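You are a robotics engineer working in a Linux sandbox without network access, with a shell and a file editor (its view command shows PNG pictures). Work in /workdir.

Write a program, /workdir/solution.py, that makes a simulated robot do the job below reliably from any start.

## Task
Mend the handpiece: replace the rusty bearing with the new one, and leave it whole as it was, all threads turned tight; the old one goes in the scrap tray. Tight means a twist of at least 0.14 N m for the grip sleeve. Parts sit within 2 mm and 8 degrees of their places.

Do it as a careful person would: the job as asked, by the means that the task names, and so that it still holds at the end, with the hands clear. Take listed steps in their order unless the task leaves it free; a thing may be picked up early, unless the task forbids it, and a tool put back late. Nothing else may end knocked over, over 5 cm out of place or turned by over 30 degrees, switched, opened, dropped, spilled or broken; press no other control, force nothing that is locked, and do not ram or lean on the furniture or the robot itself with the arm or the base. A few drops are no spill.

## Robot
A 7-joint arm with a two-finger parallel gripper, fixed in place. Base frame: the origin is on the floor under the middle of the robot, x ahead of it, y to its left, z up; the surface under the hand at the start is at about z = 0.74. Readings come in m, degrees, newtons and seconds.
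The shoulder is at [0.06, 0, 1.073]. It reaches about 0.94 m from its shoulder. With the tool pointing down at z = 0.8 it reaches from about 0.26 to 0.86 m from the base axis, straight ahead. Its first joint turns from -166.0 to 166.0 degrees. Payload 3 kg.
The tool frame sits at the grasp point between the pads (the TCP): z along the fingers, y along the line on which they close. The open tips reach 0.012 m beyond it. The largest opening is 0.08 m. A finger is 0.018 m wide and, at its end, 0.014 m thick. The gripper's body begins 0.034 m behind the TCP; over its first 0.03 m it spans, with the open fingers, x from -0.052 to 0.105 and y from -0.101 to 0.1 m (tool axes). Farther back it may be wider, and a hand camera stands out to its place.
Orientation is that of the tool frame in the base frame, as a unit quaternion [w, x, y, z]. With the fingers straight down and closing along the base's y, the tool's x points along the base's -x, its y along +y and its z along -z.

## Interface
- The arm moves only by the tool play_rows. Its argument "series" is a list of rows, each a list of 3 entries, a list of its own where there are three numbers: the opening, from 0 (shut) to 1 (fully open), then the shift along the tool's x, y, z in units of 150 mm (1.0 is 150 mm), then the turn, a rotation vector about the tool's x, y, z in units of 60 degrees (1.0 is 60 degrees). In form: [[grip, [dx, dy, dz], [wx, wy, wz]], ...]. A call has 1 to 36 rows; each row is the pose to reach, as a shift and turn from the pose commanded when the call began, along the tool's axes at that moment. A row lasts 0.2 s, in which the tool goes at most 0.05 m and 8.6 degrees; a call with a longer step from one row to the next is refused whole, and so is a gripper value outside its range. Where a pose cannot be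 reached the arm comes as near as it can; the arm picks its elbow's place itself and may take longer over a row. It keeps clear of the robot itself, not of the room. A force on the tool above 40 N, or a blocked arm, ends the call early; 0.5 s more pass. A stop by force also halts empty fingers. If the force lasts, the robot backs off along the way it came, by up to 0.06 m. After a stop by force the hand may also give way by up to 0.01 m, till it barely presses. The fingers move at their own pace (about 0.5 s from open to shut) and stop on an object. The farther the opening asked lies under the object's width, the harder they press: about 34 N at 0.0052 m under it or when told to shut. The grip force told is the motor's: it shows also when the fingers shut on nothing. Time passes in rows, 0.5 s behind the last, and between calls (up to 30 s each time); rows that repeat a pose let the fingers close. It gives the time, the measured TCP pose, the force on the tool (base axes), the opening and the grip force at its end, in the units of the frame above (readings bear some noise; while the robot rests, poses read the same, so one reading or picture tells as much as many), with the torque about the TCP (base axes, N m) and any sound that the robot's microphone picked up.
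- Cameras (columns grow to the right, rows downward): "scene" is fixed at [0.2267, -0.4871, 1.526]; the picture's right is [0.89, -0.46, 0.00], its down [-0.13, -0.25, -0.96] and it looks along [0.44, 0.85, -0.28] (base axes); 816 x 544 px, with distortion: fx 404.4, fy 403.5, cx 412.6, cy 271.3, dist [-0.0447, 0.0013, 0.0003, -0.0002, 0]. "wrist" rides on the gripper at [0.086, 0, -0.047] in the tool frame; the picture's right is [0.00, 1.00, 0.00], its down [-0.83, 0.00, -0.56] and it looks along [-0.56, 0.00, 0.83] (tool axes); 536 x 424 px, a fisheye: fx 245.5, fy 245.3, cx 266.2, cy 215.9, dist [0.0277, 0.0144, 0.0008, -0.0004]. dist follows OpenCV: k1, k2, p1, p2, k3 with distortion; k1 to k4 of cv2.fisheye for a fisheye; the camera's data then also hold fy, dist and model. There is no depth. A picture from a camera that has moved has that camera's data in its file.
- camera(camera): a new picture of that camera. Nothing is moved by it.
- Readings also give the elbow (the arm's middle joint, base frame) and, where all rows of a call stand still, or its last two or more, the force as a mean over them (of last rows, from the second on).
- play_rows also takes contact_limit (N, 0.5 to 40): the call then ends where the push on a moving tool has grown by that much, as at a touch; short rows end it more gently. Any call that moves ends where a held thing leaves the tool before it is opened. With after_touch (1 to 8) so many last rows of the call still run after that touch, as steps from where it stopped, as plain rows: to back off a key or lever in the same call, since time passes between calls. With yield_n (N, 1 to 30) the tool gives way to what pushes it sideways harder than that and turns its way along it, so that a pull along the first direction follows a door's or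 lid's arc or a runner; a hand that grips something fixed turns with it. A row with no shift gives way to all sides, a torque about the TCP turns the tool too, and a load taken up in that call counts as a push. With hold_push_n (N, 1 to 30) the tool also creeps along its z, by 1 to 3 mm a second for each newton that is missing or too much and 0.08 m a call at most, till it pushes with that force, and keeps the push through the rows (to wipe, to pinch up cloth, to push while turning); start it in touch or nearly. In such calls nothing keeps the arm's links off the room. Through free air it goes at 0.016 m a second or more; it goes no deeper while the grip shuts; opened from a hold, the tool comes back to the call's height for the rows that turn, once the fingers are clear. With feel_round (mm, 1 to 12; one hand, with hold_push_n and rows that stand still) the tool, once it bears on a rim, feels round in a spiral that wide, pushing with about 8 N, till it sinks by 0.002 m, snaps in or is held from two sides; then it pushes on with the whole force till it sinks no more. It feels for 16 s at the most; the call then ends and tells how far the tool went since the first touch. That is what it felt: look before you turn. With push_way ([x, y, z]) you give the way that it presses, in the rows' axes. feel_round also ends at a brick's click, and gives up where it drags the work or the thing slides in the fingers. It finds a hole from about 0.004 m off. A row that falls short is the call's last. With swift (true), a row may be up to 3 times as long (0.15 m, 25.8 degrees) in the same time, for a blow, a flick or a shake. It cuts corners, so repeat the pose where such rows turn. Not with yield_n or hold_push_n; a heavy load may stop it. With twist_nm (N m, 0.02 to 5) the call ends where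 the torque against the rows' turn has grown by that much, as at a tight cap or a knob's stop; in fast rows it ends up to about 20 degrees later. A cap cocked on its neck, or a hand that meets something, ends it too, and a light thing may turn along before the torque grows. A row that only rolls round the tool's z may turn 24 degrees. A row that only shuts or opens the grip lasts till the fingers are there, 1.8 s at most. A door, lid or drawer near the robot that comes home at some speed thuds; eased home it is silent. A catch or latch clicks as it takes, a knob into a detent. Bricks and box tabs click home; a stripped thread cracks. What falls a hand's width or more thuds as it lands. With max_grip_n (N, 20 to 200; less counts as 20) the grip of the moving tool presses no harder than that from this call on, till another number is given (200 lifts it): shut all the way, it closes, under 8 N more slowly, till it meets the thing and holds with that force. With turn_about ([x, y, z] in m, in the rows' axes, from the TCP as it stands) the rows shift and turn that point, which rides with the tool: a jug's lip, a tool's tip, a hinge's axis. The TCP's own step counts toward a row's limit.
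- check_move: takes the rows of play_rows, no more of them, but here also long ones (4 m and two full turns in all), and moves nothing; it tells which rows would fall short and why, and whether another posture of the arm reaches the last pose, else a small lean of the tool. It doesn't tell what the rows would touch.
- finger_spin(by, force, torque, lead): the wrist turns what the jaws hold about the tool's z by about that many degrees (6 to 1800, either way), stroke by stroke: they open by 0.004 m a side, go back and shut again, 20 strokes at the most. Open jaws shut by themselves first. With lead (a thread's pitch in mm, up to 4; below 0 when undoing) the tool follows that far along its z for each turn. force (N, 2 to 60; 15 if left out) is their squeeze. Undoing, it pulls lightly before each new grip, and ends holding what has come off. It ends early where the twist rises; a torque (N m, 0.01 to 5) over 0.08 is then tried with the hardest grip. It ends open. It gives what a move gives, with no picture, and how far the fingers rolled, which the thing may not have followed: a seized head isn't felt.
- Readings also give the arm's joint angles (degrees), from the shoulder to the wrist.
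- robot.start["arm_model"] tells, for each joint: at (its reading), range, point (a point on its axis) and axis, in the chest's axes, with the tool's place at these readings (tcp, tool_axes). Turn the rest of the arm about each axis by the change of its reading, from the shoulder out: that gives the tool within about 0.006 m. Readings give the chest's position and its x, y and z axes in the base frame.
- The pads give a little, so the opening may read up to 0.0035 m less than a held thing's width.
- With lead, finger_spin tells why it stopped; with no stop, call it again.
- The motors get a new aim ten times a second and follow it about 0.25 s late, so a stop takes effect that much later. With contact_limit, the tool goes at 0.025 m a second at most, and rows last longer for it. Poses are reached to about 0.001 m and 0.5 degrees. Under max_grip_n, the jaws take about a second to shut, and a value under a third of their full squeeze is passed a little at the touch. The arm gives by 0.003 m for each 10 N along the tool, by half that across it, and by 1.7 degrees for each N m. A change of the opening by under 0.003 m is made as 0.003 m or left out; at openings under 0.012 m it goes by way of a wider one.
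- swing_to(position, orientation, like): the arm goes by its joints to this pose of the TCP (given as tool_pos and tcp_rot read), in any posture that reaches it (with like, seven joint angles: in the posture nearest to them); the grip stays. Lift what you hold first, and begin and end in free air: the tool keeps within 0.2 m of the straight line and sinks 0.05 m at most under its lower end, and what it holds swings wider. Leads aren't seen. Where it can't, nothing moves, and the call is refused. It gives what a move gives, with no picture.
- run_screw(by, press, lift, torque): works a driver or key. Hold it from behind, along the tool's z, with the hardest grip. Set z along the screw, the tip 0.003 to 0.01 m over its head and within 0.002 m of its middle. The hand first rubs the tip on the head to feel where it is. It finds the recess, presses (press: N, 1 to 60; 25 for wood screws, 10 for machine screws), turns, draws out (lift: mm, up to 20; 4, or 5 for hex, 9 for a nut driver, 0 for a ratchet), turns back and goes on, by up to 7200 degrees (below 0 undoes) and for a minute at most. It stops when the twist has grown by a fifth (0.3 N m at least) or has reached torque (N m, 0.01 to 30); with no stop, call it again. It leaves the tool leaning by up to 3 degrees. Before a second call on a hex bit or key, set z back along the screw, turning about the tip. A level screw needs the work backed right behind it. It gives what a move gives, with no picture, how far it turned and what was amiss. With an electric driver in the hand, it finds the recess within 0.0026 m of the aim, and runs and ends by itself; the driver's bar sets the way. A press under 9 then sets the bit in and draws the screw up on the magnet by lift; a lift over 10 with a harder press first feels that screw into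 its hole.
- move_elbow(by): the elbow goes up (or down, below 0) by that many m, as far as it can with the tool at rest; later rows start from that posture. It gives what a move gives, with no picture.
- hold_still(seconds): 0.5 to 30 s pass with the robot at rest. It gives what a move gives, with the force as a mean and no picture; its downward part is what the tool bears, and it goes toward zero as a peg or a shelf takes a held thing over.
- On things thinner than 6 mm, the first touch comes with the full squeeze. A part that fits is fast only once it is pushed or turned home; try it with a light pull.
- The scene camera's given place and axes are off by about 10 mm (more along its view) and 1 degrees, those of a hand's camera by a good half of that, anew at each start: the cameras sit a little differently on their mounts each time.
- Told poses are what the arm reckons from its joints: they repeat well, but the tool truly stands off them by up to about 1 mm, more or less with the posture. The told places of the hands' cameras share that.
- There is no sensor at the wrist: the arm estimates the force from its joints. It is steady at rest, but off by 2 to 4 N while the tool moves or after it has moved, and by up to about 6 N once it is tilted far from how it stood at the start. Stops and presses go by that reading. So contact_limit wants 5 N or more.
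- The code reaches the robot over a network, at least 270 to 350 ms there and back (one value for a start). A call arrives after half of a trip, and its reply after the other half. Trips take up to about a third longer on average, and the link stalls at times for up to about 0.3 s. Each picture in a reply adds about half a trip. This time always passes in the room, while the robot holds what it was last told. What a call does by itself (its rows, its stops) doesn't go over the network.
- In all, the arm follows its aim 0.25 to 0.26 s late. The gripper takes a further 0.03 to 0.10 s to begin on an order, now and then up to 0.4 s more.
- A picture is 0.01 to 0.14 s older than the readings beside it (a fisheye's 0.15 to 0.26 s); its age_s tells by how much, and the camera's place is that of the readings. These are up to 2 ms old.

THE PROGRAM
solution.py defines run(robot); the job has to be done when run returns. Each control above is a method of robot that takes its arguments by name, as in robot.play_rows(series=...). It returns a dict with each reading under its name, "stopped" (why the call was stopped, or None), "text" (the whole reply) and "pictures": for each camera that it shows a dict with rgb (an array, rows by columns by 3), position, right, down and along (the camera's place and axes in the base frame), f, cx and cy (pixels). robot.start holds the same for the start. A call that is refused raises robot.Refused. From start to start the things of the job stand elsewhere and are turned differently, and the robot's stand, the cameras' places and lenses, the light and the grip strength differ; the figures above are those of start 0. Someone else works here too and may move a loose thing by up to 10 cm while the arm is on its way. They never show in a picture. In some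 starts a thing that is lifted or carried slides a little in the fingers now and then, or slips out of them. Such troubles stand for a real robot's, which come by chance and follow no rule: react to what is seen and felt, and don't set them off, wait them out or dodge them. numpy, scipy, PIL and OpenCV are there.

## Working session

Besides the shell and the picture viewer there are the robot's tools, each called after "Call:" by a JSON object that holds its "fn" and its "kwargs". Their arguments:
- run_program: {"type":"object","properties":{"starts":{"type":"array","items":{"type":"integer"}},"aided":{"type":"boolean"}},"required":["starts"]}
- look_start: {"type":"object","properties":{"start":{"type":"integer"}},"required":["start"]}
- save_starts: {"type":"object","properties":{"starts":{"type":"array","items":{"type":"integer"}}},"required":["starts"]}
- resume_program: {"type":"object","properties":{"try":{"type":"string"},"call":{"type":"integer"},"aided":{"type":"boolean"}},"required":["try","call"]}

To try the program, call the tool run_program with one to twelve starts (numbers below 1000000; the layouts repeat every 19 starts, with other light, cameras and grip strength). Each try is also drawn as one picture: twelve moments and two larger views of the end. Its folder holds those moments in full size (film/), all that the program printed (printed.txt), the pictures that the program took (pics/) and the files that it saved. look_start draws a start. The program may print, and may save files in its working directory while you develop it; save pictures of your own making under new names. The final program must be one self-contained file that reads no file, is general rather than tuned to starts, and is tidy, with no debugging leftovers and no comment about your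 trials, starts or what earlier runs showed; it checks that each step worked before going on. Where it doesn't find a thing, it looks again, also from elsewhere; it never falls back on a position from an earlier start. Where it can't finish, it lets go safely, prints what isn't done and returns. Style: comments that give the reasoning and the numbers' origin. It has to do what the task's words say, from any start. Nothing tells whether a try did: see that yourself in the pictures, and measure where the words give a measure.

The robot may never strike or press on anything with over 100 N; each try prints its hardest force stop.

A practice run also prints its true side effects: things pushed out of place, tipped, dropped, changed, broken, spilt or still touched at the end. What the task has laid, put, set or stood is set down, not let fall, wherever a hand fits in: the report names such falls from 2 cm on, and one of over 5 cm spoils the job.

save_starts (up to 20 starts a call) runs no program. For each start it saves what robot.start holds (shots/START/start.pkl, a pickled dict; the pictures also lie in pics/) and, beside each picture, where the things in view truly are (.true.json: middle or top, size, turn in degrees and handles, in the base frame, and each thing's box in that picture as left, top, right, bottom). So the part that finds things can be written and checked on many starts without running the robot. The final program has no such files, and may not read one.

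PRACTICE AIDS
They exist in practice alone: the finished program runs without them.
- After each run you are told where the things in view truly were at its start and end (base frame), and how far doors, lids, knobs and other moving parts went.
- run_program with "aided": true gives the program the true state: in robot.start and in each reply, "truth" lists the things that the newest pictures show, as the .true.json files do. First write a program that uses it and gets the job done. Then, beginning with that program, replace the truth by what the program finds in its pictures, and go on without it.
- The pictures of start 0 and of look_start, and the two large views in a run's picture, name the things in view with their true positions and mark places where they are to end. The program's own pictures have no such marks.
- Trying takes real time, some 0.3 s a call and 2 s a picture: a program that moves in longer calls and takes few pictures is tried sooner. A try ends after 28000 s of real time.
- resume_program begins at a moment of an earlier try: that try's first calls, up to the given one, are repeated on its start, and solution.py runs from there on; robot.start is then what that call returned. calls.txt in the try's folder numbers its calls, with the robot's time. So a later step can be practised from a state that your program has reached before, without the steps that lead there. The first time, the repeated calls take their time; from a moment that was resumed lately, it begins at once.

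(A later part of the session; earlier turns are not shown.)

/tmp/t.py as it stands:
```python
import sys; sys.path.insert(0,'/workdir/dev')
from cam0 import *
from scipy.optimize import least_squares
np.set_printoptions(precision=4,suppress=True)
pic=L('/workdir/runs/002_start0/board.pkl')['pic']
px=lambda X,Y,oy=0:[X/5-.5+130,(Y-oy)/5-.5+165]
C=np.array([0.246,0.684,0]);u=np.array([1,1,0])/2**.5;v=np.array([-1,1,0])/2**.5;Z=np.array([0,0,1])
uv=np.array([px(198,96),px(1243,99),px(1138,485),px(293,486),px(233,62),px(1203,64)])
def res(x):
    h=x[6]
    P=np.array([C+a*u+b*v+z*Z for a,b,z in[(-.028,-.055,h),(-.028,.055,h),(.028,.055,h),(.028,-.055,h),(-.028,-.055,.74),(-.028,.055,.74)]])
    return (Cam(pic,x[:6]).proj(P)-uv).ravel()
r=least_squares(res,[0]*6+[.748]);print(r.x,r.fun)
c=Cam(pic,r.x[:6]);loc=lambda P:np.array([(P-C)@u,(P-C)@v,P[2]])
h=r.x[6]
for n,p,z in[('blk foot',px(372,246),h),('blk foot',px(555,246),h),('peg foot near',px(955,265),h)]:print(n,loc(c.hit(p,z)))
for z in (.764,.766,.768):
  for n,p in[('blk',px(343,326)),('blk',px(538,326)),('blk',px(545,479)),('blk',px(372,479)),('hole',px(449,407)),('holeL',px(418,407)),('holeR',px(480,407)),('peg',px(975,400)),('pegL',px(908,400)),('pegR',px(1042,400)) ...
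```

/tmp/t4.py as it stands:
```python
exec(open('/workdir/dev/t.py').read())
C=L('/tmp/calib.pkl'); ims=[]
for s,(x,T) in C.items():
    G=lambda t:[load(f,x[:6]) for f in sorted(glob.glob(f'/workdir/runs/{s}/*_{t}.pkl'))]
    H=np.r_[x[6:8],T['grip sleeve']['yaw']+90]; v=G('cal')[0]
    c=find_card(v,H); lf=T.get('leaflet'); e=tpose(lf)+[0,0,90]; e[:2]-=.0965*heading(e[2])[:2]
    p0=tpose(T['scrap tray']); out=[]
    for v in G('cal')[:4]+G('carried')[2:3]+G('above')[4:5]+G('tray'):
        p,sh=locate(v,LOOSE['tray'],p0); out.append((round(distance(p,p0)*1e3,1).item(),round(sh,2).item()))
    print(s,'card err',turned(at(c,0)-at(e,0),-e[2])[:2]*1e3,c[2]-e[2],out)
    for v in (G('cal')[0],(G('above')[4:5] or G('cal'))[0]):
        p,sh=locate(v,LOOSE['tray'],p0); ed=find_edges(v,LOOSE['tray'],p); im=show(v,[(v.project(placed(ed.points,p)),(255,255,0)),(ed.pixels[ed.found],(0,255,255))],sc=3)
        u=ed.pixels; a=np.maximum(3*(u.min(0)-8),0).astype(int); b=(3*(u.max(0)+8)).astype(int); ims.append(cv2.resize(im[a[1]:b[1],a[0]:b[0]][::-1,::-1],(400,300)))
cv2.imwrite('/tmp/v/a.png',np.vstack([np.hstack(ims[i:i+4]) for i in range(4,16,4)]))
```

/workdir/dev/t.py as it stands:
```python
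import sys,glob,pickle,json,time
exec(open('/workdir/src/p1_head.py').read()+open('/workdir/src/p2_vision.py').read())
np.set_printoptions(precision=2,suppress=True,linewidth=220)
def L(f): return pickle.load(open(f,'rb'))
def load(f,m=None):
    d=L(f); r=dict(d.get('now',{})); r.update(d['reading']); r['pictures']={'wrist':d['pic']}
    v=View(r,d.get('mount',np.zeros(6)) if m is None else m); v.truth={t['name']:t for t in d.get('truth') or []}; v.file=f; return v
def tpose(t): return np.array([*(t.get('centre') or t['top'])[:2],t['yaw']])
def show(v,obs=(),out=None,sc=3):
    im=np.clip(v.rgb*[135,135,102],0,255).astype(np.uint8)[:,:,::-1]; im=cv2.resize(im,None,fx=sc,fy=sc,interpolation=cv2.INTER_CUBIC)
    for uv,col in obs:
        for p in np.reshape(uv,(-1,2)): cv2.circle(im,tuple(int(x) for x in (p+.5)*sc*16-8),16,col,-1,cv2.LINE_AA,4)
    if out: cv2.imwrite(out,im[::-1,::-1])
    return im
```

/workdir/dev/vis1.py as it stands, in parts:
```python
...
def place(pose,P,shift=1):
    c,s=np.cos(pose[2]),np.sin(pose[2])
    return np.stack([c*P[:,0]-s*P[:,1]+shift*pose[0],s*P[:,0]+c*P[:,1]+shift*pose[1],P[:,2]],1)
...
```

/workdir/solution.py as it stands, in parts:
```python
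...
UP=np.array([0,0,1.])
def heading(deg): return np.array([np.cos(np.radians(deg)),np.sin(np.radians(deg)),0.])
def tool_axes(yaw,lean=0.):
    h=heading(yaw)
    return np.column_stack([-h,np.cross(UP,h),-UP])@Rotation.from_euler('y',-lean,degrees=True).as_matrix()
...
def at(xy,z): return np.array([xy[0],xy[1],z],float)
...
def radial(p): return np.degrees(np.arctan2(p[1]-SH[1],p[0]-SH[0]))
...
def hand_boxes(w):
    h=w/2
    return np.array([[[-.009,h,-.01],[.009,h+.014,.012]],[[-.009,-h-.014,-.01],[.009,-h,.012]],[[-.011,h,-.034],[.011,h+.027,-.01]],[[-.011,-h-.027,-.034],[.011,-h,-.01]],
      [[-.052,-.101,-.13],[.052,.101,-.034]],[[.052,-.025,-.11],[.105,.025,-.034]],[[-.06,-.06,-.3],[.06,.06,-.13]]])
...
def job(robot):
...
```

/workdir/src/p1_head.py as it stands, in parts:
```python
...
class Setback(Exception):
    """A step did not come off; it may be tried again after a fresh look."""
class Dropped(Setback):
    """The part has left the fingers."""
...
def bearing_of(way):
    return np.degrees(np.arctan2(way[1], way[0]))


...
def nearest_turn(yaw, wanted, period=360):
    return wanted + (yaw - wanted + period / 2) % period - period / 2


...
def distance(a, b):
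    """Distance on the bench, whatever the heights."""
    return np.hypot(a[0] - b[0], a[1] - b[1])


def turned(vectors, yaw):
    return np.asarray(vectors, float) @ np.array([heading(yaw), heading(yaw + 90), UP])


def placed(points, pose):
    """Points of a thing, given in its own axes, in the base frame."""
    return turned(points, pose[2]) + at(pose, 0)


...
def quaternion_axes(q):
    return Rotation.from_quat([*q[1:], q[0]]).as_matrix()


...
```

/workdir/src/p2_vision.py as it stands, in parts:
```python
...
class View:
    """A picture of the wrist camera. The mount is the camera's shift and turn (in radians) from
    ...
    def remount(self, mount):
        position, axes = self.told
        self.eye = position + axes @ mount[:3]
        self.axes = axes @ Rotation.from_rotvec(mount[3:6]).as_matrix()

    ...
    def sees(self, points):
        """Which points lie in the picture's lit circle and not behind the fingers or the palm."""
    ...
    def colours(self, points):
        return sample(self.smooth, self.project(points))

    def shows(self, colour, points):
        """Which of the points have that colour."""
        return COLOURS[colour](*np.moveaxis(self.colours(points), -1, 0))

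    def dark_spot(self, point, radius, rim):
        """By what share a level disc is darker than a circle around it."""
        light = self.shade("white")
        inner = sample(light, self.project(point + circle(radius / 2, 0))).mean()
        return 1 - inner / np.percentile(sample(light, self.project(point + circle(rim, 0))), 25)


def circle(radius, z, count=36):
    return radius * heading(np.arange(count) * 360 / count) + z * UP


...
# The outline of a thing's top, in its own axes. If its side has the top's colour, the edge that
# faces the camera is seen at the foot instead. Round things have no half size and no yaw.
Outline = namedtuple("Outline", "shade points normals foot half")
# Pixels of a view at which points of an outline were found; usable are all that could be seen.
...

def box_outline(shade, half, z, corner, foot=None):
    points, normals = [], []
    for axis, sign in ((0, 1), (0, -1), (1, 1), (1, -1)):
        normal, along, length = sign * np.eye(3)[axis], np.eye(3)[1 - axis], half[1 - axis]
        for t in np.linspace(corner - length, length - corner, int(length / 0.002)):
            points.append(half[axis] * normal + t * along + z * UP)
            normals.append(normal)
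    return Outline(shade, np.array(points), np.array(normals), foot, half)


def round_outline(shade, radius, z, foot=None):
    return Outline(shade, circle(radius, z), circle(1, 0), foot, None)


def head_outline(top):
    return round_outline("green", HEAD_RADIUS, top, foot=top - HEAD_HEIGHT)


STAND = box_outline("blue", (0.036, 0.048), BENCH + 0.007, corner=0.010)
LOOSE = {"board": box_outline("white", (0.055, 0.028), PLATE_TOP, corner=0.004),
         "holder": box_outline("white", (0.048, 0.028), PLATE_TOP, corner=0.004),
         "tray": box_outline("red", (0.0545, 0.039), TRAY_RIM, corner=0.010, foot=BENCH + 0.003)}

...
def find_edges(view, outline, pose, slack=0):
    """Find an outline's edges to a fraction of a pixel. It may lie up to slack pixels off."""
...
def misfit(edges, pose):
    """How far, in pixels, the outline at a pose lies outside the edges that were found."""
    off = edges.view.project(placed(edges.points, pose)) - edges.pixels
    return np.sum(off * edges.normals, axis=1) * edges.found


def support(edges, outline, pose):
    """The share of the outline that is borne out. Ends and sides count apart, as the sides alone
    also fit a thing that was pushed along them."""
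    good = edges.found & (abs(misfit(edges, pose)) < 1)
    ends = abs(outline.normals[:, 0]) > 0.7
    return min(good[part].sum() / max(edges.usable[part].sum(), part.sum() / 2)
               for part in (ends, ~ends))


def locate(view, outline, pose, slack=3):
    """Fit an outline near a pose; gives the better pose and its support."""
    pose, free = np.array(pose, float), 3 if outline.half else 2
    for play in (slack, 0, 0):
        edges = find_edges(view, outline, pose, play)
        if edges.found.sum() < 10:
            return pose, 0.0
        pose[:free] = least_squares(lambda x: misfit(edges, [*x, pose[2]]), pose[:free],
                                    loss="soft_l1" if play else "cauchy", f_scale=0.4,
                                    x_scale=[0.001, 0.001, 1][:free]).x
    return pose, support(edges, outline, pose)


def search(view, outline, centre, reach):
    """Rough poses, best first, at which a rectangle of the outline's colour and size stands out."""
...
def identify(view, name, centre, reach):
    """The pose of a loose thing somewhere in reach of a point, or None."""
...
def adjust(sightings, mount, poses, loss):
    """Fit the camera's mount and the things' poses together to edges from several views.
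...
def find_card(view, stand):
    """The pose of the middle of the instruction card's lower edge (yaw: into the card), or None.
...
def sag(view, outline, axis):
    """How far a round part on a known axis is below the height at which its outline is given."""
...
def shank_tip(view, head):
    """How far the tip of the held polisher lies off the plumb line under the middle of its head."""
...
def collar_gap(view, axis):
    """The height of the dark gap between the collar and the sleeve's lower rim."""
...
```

View /tmp/v/a.png

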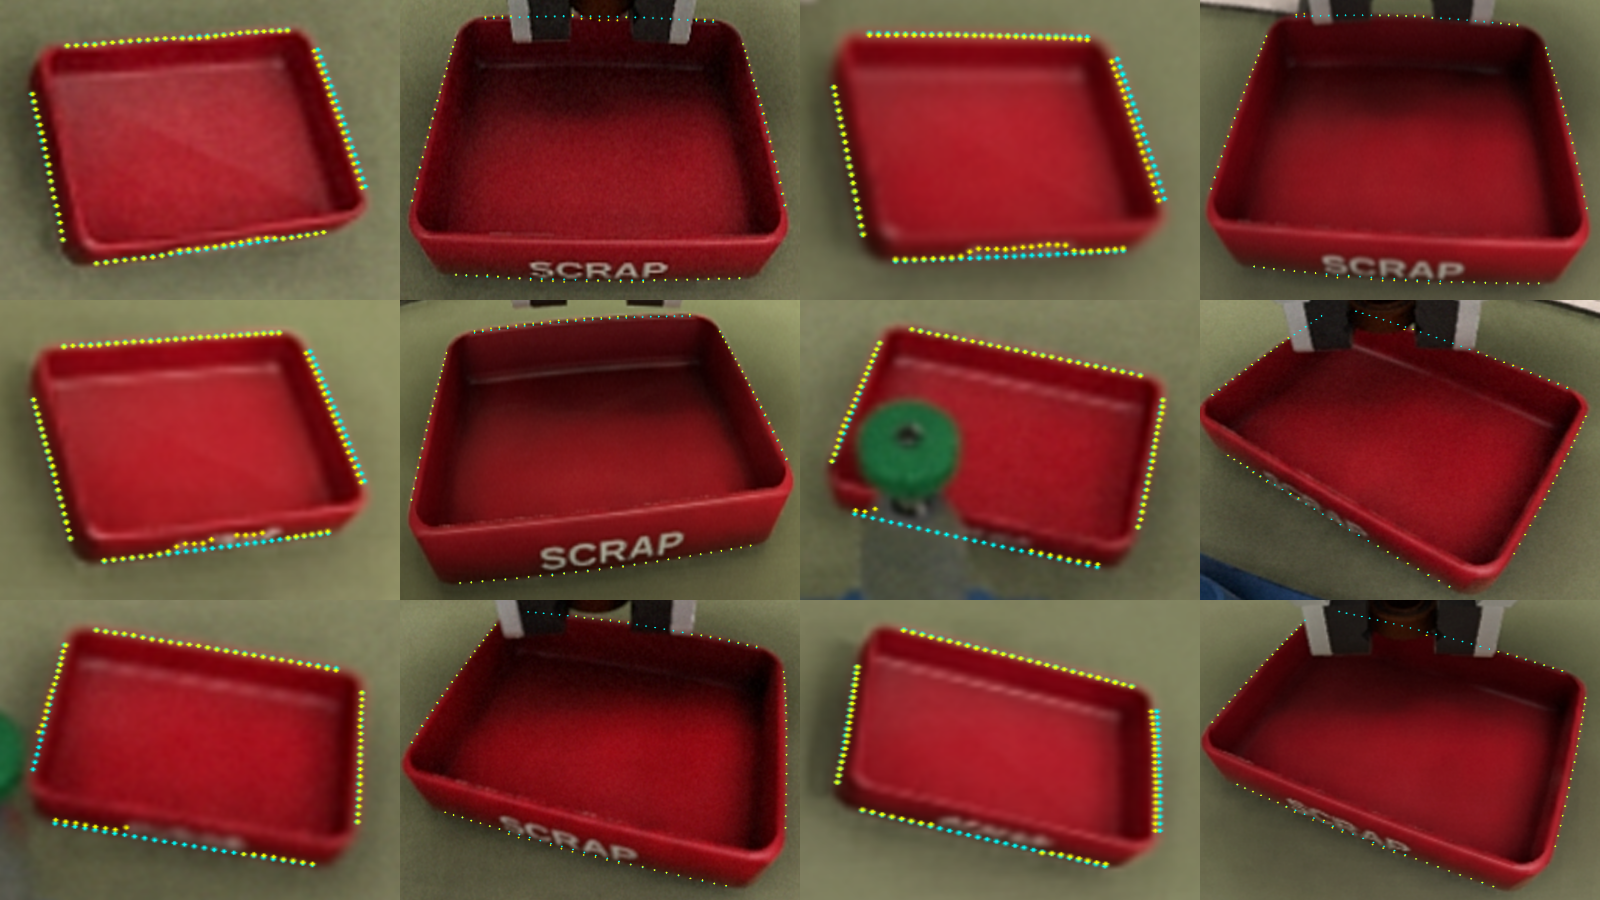

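```bash
cd /workdir; python3 - <<'E'
s=open('src/p2_vision.py').read()
s=s.replace('''# faces the camera is seen at the foot instead. Round things have no half size and no yaw.
Outline = namedtuple("Outline", "shade points normals foot half")''','''# faces the camera is seen at the foot instead. Round things have no half size and no yaw. The
# tolerance, in pixels, is wider for rounded or slanted walls.
Outline = namedtuple("Outline", "shade points normals foot half tolerance")''')
s=s.replace("def box_outline(shade, half, z, corner, foot=None):","def box_outline(shade, half, z, corner, foot=None, tolerance=1):")
s=s.replace("np.array(normals), foot, half)","np.array(normals), foot, half, tolerance)").replace("circle(1, 0), foot, None)","circle(1, 0), foot, None, 1)")
s=s.replace("BENCH + 0.007, corner=0.010)","BENCH + 0.007, corner=0.010, tolerance=1.5)")
s=s.replace('''(0.0545, 0.039), TRAY_RIM, corner=0.010, foot=BENCH + 0.003)}''','''(0.0545, 0.039), TRAY_RIM, corner=0.010, foot=TRAY_FLOOR,
                             tolerance=2.5)}''')
s=s.replace("(abs(misfit(edges, pose)) < 1)","(abs(misfit(edges, pose)) < outline.tolerance)")
s=s.replace('''loss="soft_l1" if play else "cauchy", f_scale=0.4,
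''','''loss="soft_l1" if play else "cauchy", f_scale=0.4 * outline.tolerance,
''')
open('src/p2_vision.py','w').write(s)
E
python3 /tmp/t4.py
cat > src/p3_arm.py <<'E'
# ------------------------------------------------------------------------------------------ moving

# A part: the width that the jaws read on it, the opening with which they pass it, and how far
# the TCP is above its lower end when it is held as usual.
Part = namedtuple("Part", "name width opening hang")
POLISHER = Part("polisher", 0.0185, 0.034, POLISHER_LENGTH - HEAD_HEIGHT / 2)
# Held any lower, the sleeve would bring the palm down on the spindle.
SLEEVE = Part("grip sleeve", 0.0255, 0.042, 0.0315)
# Held near the fingertips, so that it can be set down on the tray's floor.
OLD_BEARING = Part("rusty bearing", 0.016, 0.030, 0.007)
NEW_BEARING = Part("new bearing", 0.016, 0.032, 0.004)


class Arm:
    """Moves the hand by position and stance. Rows count from the pose last commanded, which the
    robot does not tell, so it is kept here."""

    def __init__(self, robot):
        self.robot = robot
        self.now = robot.start
        self.opening = min(self.now["width"], FULL_OPENING)
        self.load = None
        self.trust_reading()

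    @property
    def position(self):
        return np.array(self.now["tool_pos"], float)

    def trust_reading(self):
        self.aim, self.axes = self.position, quaternion_axes(self.now["tcp_rot"])
        # The yaw is counted on over whole turns, as the last joint is.
        self.yaw = nearest_turn(bearing_of(self.axes[:, 1]) - 90,
                                radial(self.aim) - self.now["joint angles"][6])
        self.lean = np.degrees(np.arctan2(self.axes[:, 2] @ heading(self.yaw), -self.axes[2, 2]))

    def heard(self, sound):
        return any(line.startswith("heard") and sound in line for line in self.now["text"].split("\n"))

    def check_load(self):
        if self.load and (self.now["width"] < self.load.width / 2
                          or "left the tool" in (self.now["stopped"] or "")):
            part, self.load = self.load, None
            self.trust_reading()
            raise Dropped(f"the {part.name} slipped out of the fingers")

    def go(self, position=None, yaw=None, lean=None, opening=None, step=0.04, touch=None, **options):
        """Go straight, by step a row. With touch (N), a contact ends the move and False comes back."""
        first = np.r_[self.aim, self.yaw, self.lean]
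        last = np.r_[self.aim if position is None else position,
                     self.yaw if yaw is None else yaw, self.lean if lean is None else lean]
        self.opening = self.opening if opening is None else opening
        count = int(max(np.linalg.norm((last - first)[:3]) / step,
                        np.linalg.norm((last - first)[3:]) / 8)) + 1
        way = [*np.linspace(first, last, count + 1)[1:], last]
        if touch:
            options["contact_limit"] = touch
        # A call takes 36 rows, and its turn has to stay under half a circle.
        size = 36 if abs(last[3] - first[3]) < 150 else 18
        while way:
            part, way = way[:size], way[size:]
            begin, end = np.r_[self.aim, self.yaw, self.lean], part[-1]
            self.now = self.robot.play_rows(series=[self.row(pose) for pose in part], **options)
            self.check_load()
            if self.now["stopped"]:
                # The command has stopped on the rows' line, level with the hand.
                line = (end - begin)[:3]
                share = np.clip((self.position - begin[:3]) @ line / (line @ line + 1e-12), 0, 1)
                end = begin + share * (end - begin)
            self.aim, self.yaw, self.lean, self.axes = end[:3], end[3], end[4], tool_axes(*end[3:])
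            short = np.linalg.norm(self.position - self.aim) > (0.008 if touch else 0.004)
            if short:
                self.trust_reading()
            if self.now["stopped"] and touch:
                return False
            if self.now["stopped"] or short:
                raise Setback(self.now["stopped"] or "the arm fell short of a pose")
        if not touch:
            # The hand lands about 0.3 mm off at random; a lasting offset is slowly taken over.
            self.aim = self.aim + 0.2 * (self.position - self.aim)
        return True

    def row(self, pose):
        turn = Rotation.from_matrix(self.axes.T @ tool_axes(*pose[3:])).as_rotvec(degrees=True)
        shift = (pose[:3] - self.aim) @ self.axes
        return [self.opening / FULL_OPENING, (shift / 0.15).tolist(), (turn / 60).tolist()]

    def to_height(self, z, **options):
        return self.go(at(self.aim, z), **options)

    def grip(self, part):
        self.go(opening=0, max_grip_n=200)
        if abs(self.now["width"] - part.width) > 0.0035:
            self.release(part.opening)
            raise Setback(f"the fingers did not close on the {part.name}")
        self.load = part

    def release(self, opening):
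        self.load = None
        self.go(opening=opening)

    def spin(self, **options):
        """Turn what is between the jaws stroke by stroke; gives the reason why that ended."""
        self.now = self.robot.finger_spin(**options)
        self.trust_reading()
        self.opening = 0 if self.now["gripper_force"] > 5 else self.now["width"]
        return self.now["stopped"] or ""

    def twist(self):
        """The mean torque about the vertical, in N m."""
        self.now = self.robot.hold_still(seconds=3)
        return self.now["ft_torque"][2]


def wrist_reach(position, axes):
    """How far from the shoulder the wrist has to be; the arm is at full stretch at 0.719. The last
    joints' axes cross 0.207 behind the TCP and 0.088 to the shoulder's side (the arm model)."""
    flange = position - 0.207 * axes[:, 2]
    inward = SHOULDER - flange
    inward -= (inward @ axes[:, 2]) * axes[:, 2]
    return np.linalg.norm(flange + 0.088 * inward / np.linalg.norm(inward) - SHOULDER)


def clearance(position, axes, opening, obstacles):
    """The least distance of the hand from the obstacles' points, and of its body from the bench."""
    boxes = hand_boxes(opening)
    lowest = position[2] + np.minimum(boxes[4:, 0] * axes[2], boxes[4:, 1] * axes[2]).sum(axis=1).min()
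    local = (obstacles - position) @ axes
    outside = np.maximum(boxes[:, None, 0] - local, local - boxes[:, None, 1])
    gaps = np.linalg.norm(np.maximum(outside, 0), axis=2) + np.minimum(outside.max(axis=2), 0)
    return gaps.min(initial=lowest - BENCH)


def post(centre, radius, bottom, top):
    """Points on an upright cylinder."""
    heights = np.linspace(bottom, top, int((top - bottom) / 0.008) + 2)
    return np.vstack([at(centre, 0) + circle(radius, z, 12) for z in heights])


E
cat > src/p4_job.py <<'E'
# ----------------------------------------------------------------------------------------- the job

TRAVEL = BENCH + 0.20   # at this TCP height a held sleeve passes well over the spindle
HOVER = 0.045           # the last picture is taken this far above the working height
TOUCH = 6               # N; the force estimate is off by up to 4 N while the arm moves
LEANS = (0, 8, 16, 24, -10, -20)
# Where a blocked part is tried next, in mm ahead and to the left. The fittings' chamfers catch
# from about 1 mm, and the camera judges ahead less well than sideways.
PROBES = ((0, 0), (1, 0), (-1, 0), (0, 1), (0, -1), (1.8, 0.8), (-1.8, -0.8), (1.8, -0.8),
          (-1.8, 0.8), (0, 2), (0, -2), (3, 0), (-3, 0))
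# Off the handpiece a part has a seat: on which thing, how far along it, and its lower end's height.
SEATS = {POLISHER: ("board", HOLE_AT, PLATE_TOP), SLEEVE: ("board", PEG_AT, PLATE_TOP),
         NEW_BEARING: ("holder", PIN_AT, PIN_SEAT), OLD_BEARING: ("tray", 0, TRAY_FLOOR)}
# The height of its lower end on the handpiece. Unscrewed, the sleeve rests on top of its thread.
HOMES = {POLISHER: POLISHER_TOP - POLISHER_LENGTH, SLEEVE: COLLAR_TOP + THREAD_TURNS * THREAD_PITCH,
         NEW_BEARING: BEARING_SEAT, OLD_BEARING: BEARING_SEAT}


class Workplace:
    """Where everything is, and how the hand gets there."""

    def __init__(self, robot):
        self.robot, self.arm = robot, Arm(robot)
        self.mount = np.zeros(6)
        self.home = self.card = None    # poses of the handpiece's axis and of the card
        self.poses = {}                 # of the loose things
        # A part is at "home" on the handpiece, on its "seat", in the "hand" or "astray".
        self.where = {POLISHER: "home", SLEEVE: "home", OLD_BEARING: "home", NEW_BEARING: "seat"}

    def look(self):
        return View(self.robot.camera(camera="wrist"), self.mount)

    def beside_home(self, ahead, left, z):
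        return placed([ahead, left, z], self.home)

    def survey(self):
        """Find the handpiece, the card and the loose things, and calibrate the camera on them."""
        arm, view = self.arm, View(self.robot.start, self.mount)
        # Lookouts lie high over everything, on an arc around the robot.
        lookouts = radial(arm.aim) + np.array([0, 40, -40, 80, -80])
        for yaw in [None, *lookouts]:
            if yaw is not None:
                arm.go(at(SHOULDER, 1.15) + 0.42 * heading(yaw), yaw, 0)
                view = self.look()
            for rough in search(view, STAND, view.tcp, 0.6):
                self.home = at(rough, nearest_turn(rough[2], radial(rough), 180))
                arm.go(self.beside_home(-0.03, 0, BENCH + 0.30), self.home[2], 0, FULL_OPENING)
                if self.calibrate():
                    return
        raise Setback("the handpiece was not found")

    def calibrate(self):
        """The camera sits up to 1 cm off its told place. Seen from several sides, the polisher's
        head, the stand and the plates agree only under the right mount."""
        arm, first = self.arm, self.look()
        rough = search(first, STAND, self.home, 0.05)
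        if not rough:
            return False
        stand = locate(first, STAND, at(rough[0], nearest_turn(rough[0][2], self.home[2], 180)), 5)[0]
        head, share = locate(first, head_outline(POLISHER_TOP), stand, 14)
        if share < 0.4:
            return False
        self.home = at(head, stand[2])
        outlines = {"head": head_outline(POLISHER_TOP), "stand": STAND}
        poses = {"head": head, "stand": stand}
        for name in ("board", "holder"):
            pose = identify(first, name, self.home, 0.35)
            if pose is not None:
                outlines[name], poses[name] = LOOSE[name], pose
        views, sightings = [first], []

        def sight(view, names, slack):
            for name in names:
                pose, share = locate(view, outlines[name], poses[name], slack)
                # A plate that is not about where it was may have been moved, and is left out.
                if share > 0.4 and (name not in LOOSE or distance(pose, poses[name]) < 0.008):
                    yield name, outlines[name], find_edges(view, outlines[name], pose)

        plates = [name for name in outlines if name in LOOSE]
        sightings += sight(first, outlines, 0)
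        for ahead, left, z, turn in ((0, 0, 0.23, 55), (0, 0, 0.23, -55), (-0.03, -0.11, 0.22, -10),
                                     (-0.03, 0.10, 0.22, 15), (0, 0, 0.205, 0)):
            arm.go(self.beside_home(ahead, left, BENCH + z), self.home[2] + turn)
            views.append(self.look())
            for names, slack in ((("head", "stand"), 20 if len(views) < 4 else 8), (plates, 6)):
                sightings += sight(views[-1], names, slack)
                self.mount, poses = adjust(sightings, self.mount, poses, "soft_l1")
        for view in views:
            view.remount(self.mount)
        sightings = [(name, outline, find_edges(edges.view, outline, poses[name]))
                     for name, outline, edges in sightings]
        self.mount, poses = adjust(sightings, self.mount, poses, "cauchy")
        if sum(name == "head" and support(edges, outline, poses[name]) > 0.5
               for name, outline, edges in sightings) < 4:
            self.mount = np.zeros(6)
            return False
        self.home = at(poses["head"], poses["stand"][2])
        self.card = find_card(first, self.home)
        for name in LOOSE:
            if not any(self.recognise(name, view) for view in views):
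                self.hunt(name)
        return True

    def recognise(self, name, view):
        """Look for a loose thing all over one picture."""
        known = self.poses.get(name)
        pose = identify(view, name, *((self.home, 0.4) if known is None else (known, 0.2)))
        if pose is None:
            return False
        if known is not None:
            pose[2] = nearest_turn(pose[2], known[2], 180)
        elif name != "tray":
            # A plate's ends differ by the dark hole in the block or by the bearing's blue seal.
            def mark(end):
                if name == "board":
                    return view.dark_spot(placed([HOLE_AT, 0, BLOCK_TOP], end), 0.0015, 0.0055)
                seal = placed([PIN_AT, 0, PIN_SEAT + BEARING_HEIGHT], end) + circle(0.0065, 0)
                r, _, b = view.colours(seal).mean(axis=0)
                return b / r
            pose = max(pose, pose + [0, 0, 180], key=mark)
        self.poses[name] = pose
        return True

    def lookouts(self):
        """Pictures from high over the work, from several sides."""
        for ahead, left, turn in ((-0.03, 0, 0), (-0.05, -0.16, -20), (-0.05, 0.16, 20),
                                  (-0.20, 0, 0), (-0.03, -0.10, 60), (-0.03, 0.10, -60)):
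            self.travel(self.beside_home(ahead, left, 0), self.home[2] + turn, self.arm.lean,
                        height=BENCH + 0.28)
            yield self.look()

    def hunt(self, name):
        if not any(self.recognise(name, view) for view in self.lookouts()):
            raise Setback(f"the {name} was not found")

    def track(self, name, view):
        """Measure a loose thing again; False if it is not about where it was."""
        pose, share = locate(view, LOOSE[name], self.poses[name])
        if share < 0.35 or distance(pose, self.poses[name]) > 0.005:
            return False
        self.poses[name] = pose
        return True

    def seat(self, part):
        """Where a part's lower end is on its seat."""
        name, along, z = SEATS[part]
        return placed([along, 0, z], self.poses[name])

    def obstacles(self, part, near):
        """Points of all that the hand has to miss near a point, but for the part it deals with."""
        fitted = {other for other in self.where if self.where[other] == "home" and other is not part}
        points = [post(self.home, SLEEVE_RADIUS, BENCH + 0.04, COLLAR_TOP + 0.005),
                  placed(box_outline("blue", (0.027, 0.027), BENCH + 0.042, 0).points, self.home),
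                  post(self.beside_home(0, -0.04, 0), 0.012, BENCH + 0.015, BENCH + 0.04)]    # knob
        if distance(near, self.home) > 0.01:
            points.append(post(self.home, SLEEVE_RADIUS if SLEEVE in fitted else BEARING_RADIUS,
                               COLLAR_TOP, POLISHER_TOP if POLISHER in fitted else SPINDLE_TOP))
        if self.card is not None:
            up, across = np.mgrid[0:CARD_LENGTH:0.01, -CARD_WIDTH / 2 - 0.02:CARD_WIDTH / 2 + 0.021:0.01]
            slope = np.radians(CARD_LEAN)
            face = np.stack([up * np.sin(slope) - 0.005, across, BENCH + up * np.cos(slope)], axis=-1)
            points.append(placed(face.reshape(-1, 3), self.card))
        if "tray" in self.poses:
            points.append(placed(box_outline("red", (0.053, 0.038), TRAY_RIM, 0).points, self.poses["tray"]))
        sleeve_top = PLATE_TOP + SLEEVE_LENGTH if self.where[SLEEVE] == "seat" else PEG_TOP
        block_top = PLATE_TOP + POLISHER_LENGTH if self.where[POLISHER] == "seat" else BLOCK_TOP
        for name, along, radius, top in (("board", PEG_AT, SLEEVE_RADIUS, sleeve_top),
                                         ("board", HOLE_AT, 0.012, block_top),
                                         ("holder", PIN_AT, 0.007, PEG_TOP), ("holder", -PIN_AT, 0.007, PEG_TOP)):
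            if name in self.poses and distance(near, placed([along, 0, 0], self.poses[name])) > 0.005:
                points.append(post(placed([along, 0, 0], self.poses[name]), radius, PLATE_TOP, top))
        points = np.vstack(points)
        return points[np.linalg.norm(points[:, :2] - near[:2], axis=1) < 0.25]

    def stance(self, part, point, leans):
        """The best (cost, yaw, lean) for working at a point, straight down from above. The hand
        likes to face the bench upright, to keep 12 mm clear and to stay short of full stretch."""
        obstacles, choices = self.obstacles(part, point), []
        column = [at(point, z) for z in np.linspace(point[2], max(point[2], TRAVEL), 4)]
        for lean in leans:
            # The last joint allows yaws from 119 degrees right of the radial to 209 left of it.
            for yaw in self.home[2] + np.arange(-150, 241, 10):
                if -105 < yaw - radial(point) < 195:
                    axes = tool_axes(yaw, lean)
                    room = min(clearance(p, axes, part.opening, obstacles) for p in column)
                    stretch = max(wrist_reach(p, axes) for p in column)
                    cost = (abs(yaw - self.home[2]) / 100 + abs(lean) / 8
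                            + 600 * max(0, 0.012 - room) + 1000 * max(0, stretch - 0.706))
                    choices.append((cost, yaw, lean))
        return min(choices)

    def travel(self, point, yaw, lean, opening=None, height=TRAVEL):
        """Up, and over to above a point; higher than usual where the card is in the way."""
        arm = self.arm
        obstacles = self.obstacles(arm.load, (arm.aim + at(point, 0)) / 2)
        for z in (height, BENCH + 0.26, BENCH + 0.32):
            z = max(z, height)
            way = np.linspace(np.r_[at(arm.aim, z), arm.yaw, arm.lean], np.r_[at(point, z), yaw, lean], 12)
            if all(clearance(p[:3], tool_axes(*p[3:]), arm.opening, obstacles) > 0.01 for p in way):
                break
        if arm.aim[2] < z - 0.002:
            arm.to_height(z, step=0.025)
        arm.go(at(point, z), yaw, lean, opening, step=0.03 if arm.load else 0.04)

    def approach(self, part, leans):
        """Hover over a part's seat, which someone may have moved meanwhile. Gives the seat as
        measured from there, and that picture."""
        arm, name = self.arm, SEATS[part][0]
        for _ in range(6):
            target = self.seat(part) + part.hang * UP
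            _, yaw, lean = self.stance(part, target, leans)
            self.travel(target, yaw, lean, None if arm.load else part.opening)
            view, planned = self.look(), dict(self.poses)
            for other in LOOSE:
                plain = view.sees(placed(LOOSE[other].points, self.poses[other])).mean() > 0.7
                if (plain or other == name) and not self.track(other, view):
                    if not self.recognise(other, view) and other == name:
                        self.hunt(name)
            if distance(arm.aim, target) > 0.005 or any(
                    distance(planned[other], self.poses[other]) > 0.005 for other in LOOSE):
                continue
            arm.go(self.seat(part) + (part.hang + HOVER) * UP, step=0.03)
            view = self.look()
            if self.track(name, view):
                return self.seat(part), view
        raise Setback(f"the {name} could not be measured")

    def over_home(self, part, leans):
        arm = self.arm
        _, yaw, lean = self.stance(part, at(self.home, HOMES[part] + part.hang), leans)
        self.travel(self.home, yaw, lean, None if arm.load else part.opening)

    def is_at(self, part, foot, view):
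        """Does the picture show a part standing with its lower end at a point?"""
        if part is POLISHER:
            return view.shows("green", foot + circle(0.0065, POLISHER_LENGTH - 0.001)).mean() > 0.5
        if part is SLEEVE:
            return view.dark_spot(foot + SLEEVE_LENGTH * UP, 0.003, 0.0063) > 0.4
        colour = "blue" if part is NEW_BEARING else "rust"
        return view.shows(colour, foot + circle(0.0065, BEARING_HEIGHT)).mean() > 0.25

    def is_seated(self, part, view):
        if part is not OLD_BEARING:
            return self.is_at(part, self.seat(part), view)
        floor = np.stack(np.broadcast_arrays(np.arange(-0.05, 0.05, 0.001)[:, None],
                                             np.arange(-0.035, 0.035, 0.001), TRAY_FLOOR + 0.005), axis=-1)
        # The bearing covers some 200 of these square millimetres.
        return view.shows("rust", placed(floor, self.poses["tray"])).sum() > 70

    def is_home(self, part, view):
        if part is SLEEVE:
            # It is there if it hides the bearing.
            return not any(self.is_at(bearing, at(self.home, BEARING_SEAT), view)
                           for bearing in (OLD_BEARING, NEW_BEARING))
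        # A polisher that is not pushed home stands higher.
        return any(self.is_at(part, at(self.home, HOMES[part] + up), view)
                   for up in ((0, 0.005, 0.01) if part is POLISHER else (0,)))


class Repair(Workplace):
    """The steps of the job. Each is checked, and tried again from what is then seen."""

    def __init__(self, robot):
        super().__init__(robot)
        self.screwed = True
        self.offset = 0.0       # how far ahead of the TCP the held part's axis is
        self.tip = np.zeros(3)  # and how far its lower end is off that axis, ahead and to the left

    def bring(self, part, goals):
        """Move a part to the first of the goals, until it is found at one of them."""
        for _ in range(6):
            if self.where[part] in goals:
                return
            try:
                if self.where[part] != "hand":
                    self.take(part, goals[0])
                (self.fit if goals[0] == "home" else self.park)(part)
            except Setback as setback:
                print(f"{part.name}: {setback}")
                if not self.arm.load:
                    self.arm.go(opening=max(self.arm.opening, part.opening))
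                    self.where[part] = self.whereabouts(part)
        if self.where[part] not in goals:
            raise Setback(f"the {part.name} could not be moved")

    def whereabouts(self, part):
        self.where[part] = "astray"
        self.over_home(part, (0,))
        if self.is_home(part, self.look()):
            return "home"
        return "seat" if self.is_seated(part, self.approach(part, LEANS)[1]) else "astray"

    def shared_lean(self, part):
        """A part stays upright only if it is set down with the lean with which it was picked up."""
        ends = at(self.home, HOMES[part] + part.hang), self.seat(part) + part.hang * UP
        return min(LEANS, key=lambda lean: sum(self.stance(part, end, (lean,))[0] for end in ends))

    def close_on(self, part, point):
        """Come down around a part that stands at a point, and grip it."""
        arm = self.arm
        if not arm.go(point, step=0.005, touch=TOUCH + 2) and not arm.go(point, step=0.003, touch=TOUCH + 2):
            raise Setback(f"the fingers met something beside the {part.name}")
        arm.grip(part)
        self.where[part] = "hand"
        self.offset, self.tip = (point - arm.position) @ heading(arm.yaw), np.zeros(3)

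    def take(self, part, goal):
        if self.where[part] == "astray":
            raise Setback("it lies astray")
        lean = 0 if part is OLD_BEARING else self.shared_lean(part)
        if self.where[part] == "home":
            self.take_off(part, lean)
        else:
            self.pick_up(part, lean)

    def take_off(self, part, lean):
        """Take a part off the handpiece."""
        arm, grip = self.arm, at(self.home, HOMES[part] + part.hang)
        self.over_home(part, (0,) if part is SLEEVE and self.screwed else (lean,))
        view = self.look()
        if part is POLISHER:
            grip[2] -= min(0, sag(view, head_outline(POLISHER_TOP), self.home))
        elif part is SLEEVE and self.screwed:
            self.unscrew()
        elif not self.is_home(part, view):
            raise Setback("it is not on the handpiece")
        if arm.load and abs(lean) > 1:
            # The sleeve is unscrewed upright, and then gripped anew with the lean.
            arm.go(grip - 0.004 * UP, step=0.003, touch=TOUCH)
            arm.release(part.opening)
            self.over_home(part, (lean,))
        if not arm.load:
            arm.go(grip + 0.015 * UP, step=0.02)
            self.close_on(part, grip)
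        # Straight up and slowly, until the part is off the spindle.
        arm.go(at(self.home, SPINDLE_TOP + part.hang + 0.008), step=0.004 if part is POLISHER else 0.008)

    def unscrew(self):
        arm = self.arm
        arm.go(at(self.home, SPINDLE_TOP), step=0.02)
        arm.go(at(self.home, COLLAR_TOP + SLEEVE.hang), step=0.005, touch=TOUCH + 2)
        # A call ends after a minute, short of the three turns.
        for _ in range(5):
            if "come off" in arm.spin(by=-1200, force=60, lead=-1000 * THREAD_PITCH):
                self.screwed = False
                arm.grip(SLEEVE)
                self.where[SLEEVE] = "hand"
                self.offset, self.tip = (at(self.home, 0) - arm.position) @ heading(arm.yaw), np.zeros(3)
                return
        raise Setback("it did not come off its thread")

    def pick_up(self, part, lean):
        """Take a part from its seat."""
        arm, name = self.arm, SEATS[part][0]
        foot, view = self.approach(part, (lean,))
        if not self.is_seated(part, view):
            raise Setback(f"it is not on the {name}")
        self.close_on(part, foot + part.hang * UP)
        arm.to_height(foot[2] + part.hang + 0.012, step=0.003)
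        # A part that jams takes the light plate along; then it is set back and gripped anew.
        if not self.track(name, self.look()) and not self.recognise(name, self.look()):
            arm.to_height(foot[2] + part.hang - 0.002, step=0.003, touch=TOUCH)
            arm.release(part.opening)
            raise Setback(f"the {name} came along")
        arm.to_height(foot[2] + part.hang + HOVER, step=0.008)
        if part is POLISHER:
            self.measure_tip(self.look())

    def hang(self, part, view):
        """How far below the TCP the held part now ends; it may have slid in the fingers."""
        axis = view.tcp + self.offset * heading(self.arm.yaw)
        top = view.tcp[2] - part.hang + (POLISHER_LENGTH if part is POLISHER else SLEEVE_LENGTH)
        if part is POLISHER:
            return part.hang + sag(view, head_outline(top), axis)
        if part is SLEEVE:
            # The hole in its top shows about 0.7 mm high, as its near rim hides some of the dark.
            return part.hang + sag(view, round_outline("dark", 0.0048, top), axis) + 0.0007
        return part.hang

    def measure_tip(self, view):
        """The polisher can hang crooked by a few degrees, which is millimetres at its tip."""
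        head = view.tcp + self.offset * heading(self.arm.yaw)
        head[2] += POLISHER.hang - self.hang(POLISHER, view)
        self.tip = turned(shank_tip(view, head), -self.arm.yaw)

    def insert(self, part, foot, mouth, hang, force=TOUCH):
        """Lower the held part until its lower end, which enters at the height of the mouth, is at
        the foot. Where it is blocked, it is tried again a little aside."""
        arm = self.arm
        # A bearing's slide in the fingers is not measured, so it is given more room.
        play = 0.004 if part in (POLISHER, SLEEVE) else 0.010
        level = mouth + hang + play
        for probe in PROBES:
            axis = foot + turned([probe[0] / 1000 - self.offset, probe[1] / 1000, 0], arm.yaw)
            entry = axis - turned(self.tip, arm.yaw)
            arm.go(at(entry, level), step=0.01)
            # The tip goes in first; then the hand comes over it, which sets the part upright.
            if level > mouth + hang and self.tip.any():
                if not arm.go(at(entry, mouth + hang - 0.004), step=0.002, touch=force):
                    arm.to_height(level, step=0.005)
                    continue
            # A touch may be no more than a chamfer that guides the part, so it is followed up.
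            for _ in range(4):
                before = arm.position[2]
                arm.go(at(axis, foot[2] + hang - 0.003), step=0.004, touch=force)
                if arm.position[2] < foot[2] + hang + play:
                    return
                if before - arm.position[2] < 0.001:
                    break
            level = arm.position[2] + 0.004
            arm.to_height(level, step=0.005)
        arm.to_height(mouth + hang + play, step=0.005)
        raise Setback("it would not go into its place")

    def park(self, part):
        """Put the held part on its seat."""
        arm, name = self.arm, SEATS[part][0]
        # The rusty bearing need not stay upright.
        foot, view = self.approach(part, LEANS if part is OLD_BEARING else (arm.lean,))
        if part is OLD_BEARING:
            arm.go(foot + 0.03 * UP, step=0.02)
            arm.go(foot + (FINGERTIP + 0.002) * UP, step=0.004, touch=TOUCH)
        else:
            if part is POLISHER:
                self.measure_tip(view)
            self.insert(part, foot, BLOCK_TOP if part is POLISHER else PEG_TOP, self.hang(part, view))
        if not self.track(name, self.look()) and not self.recognise(name, self.look()) \
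                or distance(self.seat(part), foot) > 0.005:
            raise Setback(f"the {name} is no longer under it")
        arm.release(part.width + 0.008)
        arm.to_height(foot[2] + part.hang + HOVER + 0.02, opening=part.opening, step=0.015)
        view = self.look()
        self.track(name, view)
        if not self.is_seated(part, view):
            raise Setback(f"it did not stay on the {name}")
        self.where[part] = "seat"

    def fit(self, part):
        """Put the held part on the handpiece."""
        arm, foot = self.arm, at(self.home, HOMES[part])
        self.over_home(part, (arm.lean,))
        hang = self.hang(part, self.look())
        # The polisher has to pass the chuck's catch, which takes some 15 N.
        self.insert(part, foot, SPINDLE_TOP, hang, 18 if part is POLISHER else TOUCH)
        arm.release(part.opening)
        self.over_home(part, (0,))
        if not self.is_home(part, self.look()):
            raise Setback("it did not stay on the handpiece")
        self.where[part] = "home"

    def tighten(self):
        """Run the sleeve down its thread, and turn it tight."""
        arm = self.arm
        self.over_home(SLEEVE, (0,))
        arm.go(at(self.home, SPINDLE_TOP), step=0.02)
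        arm.go(at(self.home, HOMES[SLEEVE] + SLEEVE.hang), step=0.005, touch=TOUCH + 2)
        print("gap before", collar_gap(self.look(), self.home))
        self.screwed = True
        for _ in range(6):
            reason = arm.spin(by=1200, force=30, lead=1000 * THREAD_PITCH, torque=0.22)
            if "twist" in reason and collar_gap(self.look(), self.home) < 0.001:
                break
        else:
            raise Setback("the grip sleeve did not run down its thread")
        arm.go(at(self.home, COLLAR_TOP + SLEEVE.hang + 0.001), self.home[2] + 30, 0, SLEEVE.opening)
        for _ in range(2):
            arm.grip(SLEEVE)
            arm.go(yaw=arm.yaw - 35)
            loaded = arm.twist(), arm.twist()
            arm.release(SLEEVE.opening)
            print("twist", loaded, arm.twist(), arm.twist())

    def press_polisher(self):
        self.over_home(POLISHER, (0,))
        print("polisher sag", sag(self.look(), head_outline(POLISHER_TOP), self.home))

    def steps(self):
        return (("find the handpiece", self.survey),
                ("pull the polisher", lambda: self.bring(POLISHER, ("seat", "astray"))),
                ("take off the grip sleeve", lambda: self.bring(SLEEVE, ("seat", "astray"))),
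                ("scrap the rusty bearing", lambda: self.bring(OLD_BEARING, ("seat",))),
                ("fit the new bearing", lambda: self.bring(NEW_BEARING, ("home",))),
                ("put on the grip sleeve", lambda: self.bring(SLEEVE, ("home",))),
                ("tighten the grip sleeve", self.tighten),
                ("put in the polisher", lambda: self.bring(POLISHER, ("home",))),
                ("press the polisher home", self.press_polisher))

    def withdraw(self):
        self.arm.to_height(max(self.arm.aim[2], BENCH + 0.28))


def run(robot):
    repair = Repair(robot)
    steps = repair.steps()
    for number, (name, step) in enumerate(steps):
        try:
            step()
        except (Setback, robot.Refused) as reason:
            print(f"Stopped: {reason}. Not done: " + "; ".join(name for name, _ in steps[number:]) + ".")
            break
    else:
        print("The handpiece is mended.")
    repair.withdraw()
E
cat > dev/debug.py <<'E'


# ---- development logging only
import pickle as _pk, sys as _sys, traceback as _tb
_LOG=open('log.txt','w'); _K=[0]
def _log(*a): print(*a,file=_LOG,flush=True)
def _who():
    f=_sys._getframe(2); n=[]
    while f:
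        if f.f_code.co_name not in('<genexpr>','<lambda>','run','_plain_run','go','look','to_height','call','<module>','wrapped') and 'self' in f.f_locals: n.append(f.f_code.co_name)
        f=f.f_back
    return '/'.join(n[::-1][-3:])
class _Robot:
    def __init__(s,r): s.r=r; s.start=r.start; s.Refused=r.Refused; s.job=None
    def __getattr__(s,name):
        def call(**kw):
            out=getattr(s.r,name)(**kw); w=_who()
            if name=='camera':
                j=s.job; tag='%03d_%s'%(_K[0],w.replace('/','-')); _K[0]+=1
                _pk.dump(dict(pic=out['pictures']['wrist'],reading={k:v for k,v in out.items() if k not in('pictures','truth')},truth=out.get('truth'),mount=j.mount,home=j.home,poses=dict(j.poses),card=j.card),open(tag+'.pkl','wb'))
                _log('   pic',tag,[(t['name'][:6],t.get('centre'),t.get('tilt')) for t in out.get('truth') or [] if j.arm.load and j.arm.load.name in t['name']] or '')
            elif name!='check_move':
                R=quaternion_axes(out['tcp_rot'])
                _log('%6.1f'%out['t'],w,name[:4],np.round(out['tool_pos'],4).tolist(),'y%.0f l%.0f'%(bearing_of(R[:,1])-90,np.degrees(np.arcsin(np.hypot(*R[:2,2])))),'F',out['ft_force'],'T',out['ft_torque'][2],'w',out['width'],out['gripper_force'],'J3 %.0f'%out['joint angles'][2],kw.get('contact_limit',''),(out['stopped'] or '')[:70],[x for x in out['text'].split('\n') if x.startswith(('heard','fingers rolled'))] or '')
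            return out
        return call
def _trace(owner,name,fmt=lambda r:r):
    f=owner[name] if isinstance(owner,dict) else getattr(owner,name)
    def wrapped(*a,**k):
        r=f(*a,**k)
        with np.printoptions(precision=4,suppress=True): _log('     >',name,[getattr(x,'name',x) for x in a if isinstance(x,(str,Part))],fmt(r))
        return r
    if isinstance(owner,dict): owner[name]=wrapped
    else: setattr(owner,name,wrapped)
for _n in('sag','shank_tip','collar_gap','find_card','identify'): _trace(globals(),_n)
for _n in('shared_lean','is_home','is_seated','whereabouts','track'): _trace(Repair,_n)
_st=Workplace.stance
def _stance(self,part,point,leans):
    r=_st(self,part,point,leans)
    if _sys._getframe(1).f_code.co_name!='<genexpr>': _log('     > stance',part.name,np.round(point,4),np.round(r,2))
    return r
Workplace.stance=_stance
_init=Workplace.__init__
def _init2(self,robot): _init(self,robot); robot.job=self
Workplace.__init__=_init2
_plain_run=run
def run(robot):
    r=_Robot(robot)
    try: _plain_run(r)
    except Exception: print(_tb.format_exc()[-1500:])
    _log('mount',np.round(r.job.mount*1e3,1),'home',r.job.home,r.job.poses)
E
cat > dev/build.sh <<'E'
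#!/bin/bash
# usage: build.sh [extra files appended]
cd /workdir; cat src/p[0-9]_*.py "$@" > solution.py; python3 -m pyflakes solution.py 2>/dev/null; python3 -c "import ast;ast.parse(open('solution.py').read())"; wc -l solution.py
E
chmod +x dev/build.sh; dev/build.sh dev/debug.py
```

```text
012_start2 card err [ 1.91 -7.37] 1.0 [(1.2, 0.83), (1.5, 0.8), (0.5, 0.93), (1.2, 0.65)]
012_start4 card err [5.95 0.69] 0.0 [(1.8, 1.0), (1.9, 1.0), (1.9, 1.0), (1.8, 0.89), (2.2, 0.5), (1.8, 0.5), (2.6, 0.72)]
012_start7 card err [-0.04 10.27] -1.0 [(1.5, 1.0), (1.6, 1.0), (1.3, 1.0), (2.3, 0.97), (0.6, 1.0), (1.7, 0.98), (0.9, 0.93)]
012_start9 card err [ 1.19 -4.37] 1.0 [(0.5, 1.0), (0.5, 0.93), (1.3, 0.8), (2.6, 0.63), (0.6, 1.0), (1.3, 0.98), (1.0, 0.96)]
012_start10 card err [ 3.19 -0.04] 0.0 [(0.3, 1.0), (0.5, 0.98), (0.6, 0.8), (2.5, 0.58), (1.2, 1.0), (0.9, 1.0), (0.8, 1.0)]
012_start13 card err [1.23 1.84] 0.0 [(0.7, 0.76), (1.3, 1.0), (0.6, 0.56), (1.0, 0.65), (1.1, 1.0), (0.9, 0.65), (1.2, 0.96)]
012_start15 card err [ 2.56 -2.61] 0.0 [(1.0, 0.8), (1.1, 0.87), (1.2, 0.98), (1.5, 0.78), (0.9, 1.0), (1.3, 0.98), (1.3, 0.94)]
012_start17 card err [ 1.68 17.74] 0.0 [(2.2, 0.78), (1.5, 0.76), (2.0, 1.0), (1.5, 0.8), (0.9, 1.0), (0.7, 0.81), (0.3, 0.79)]
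1128 solution.py
```

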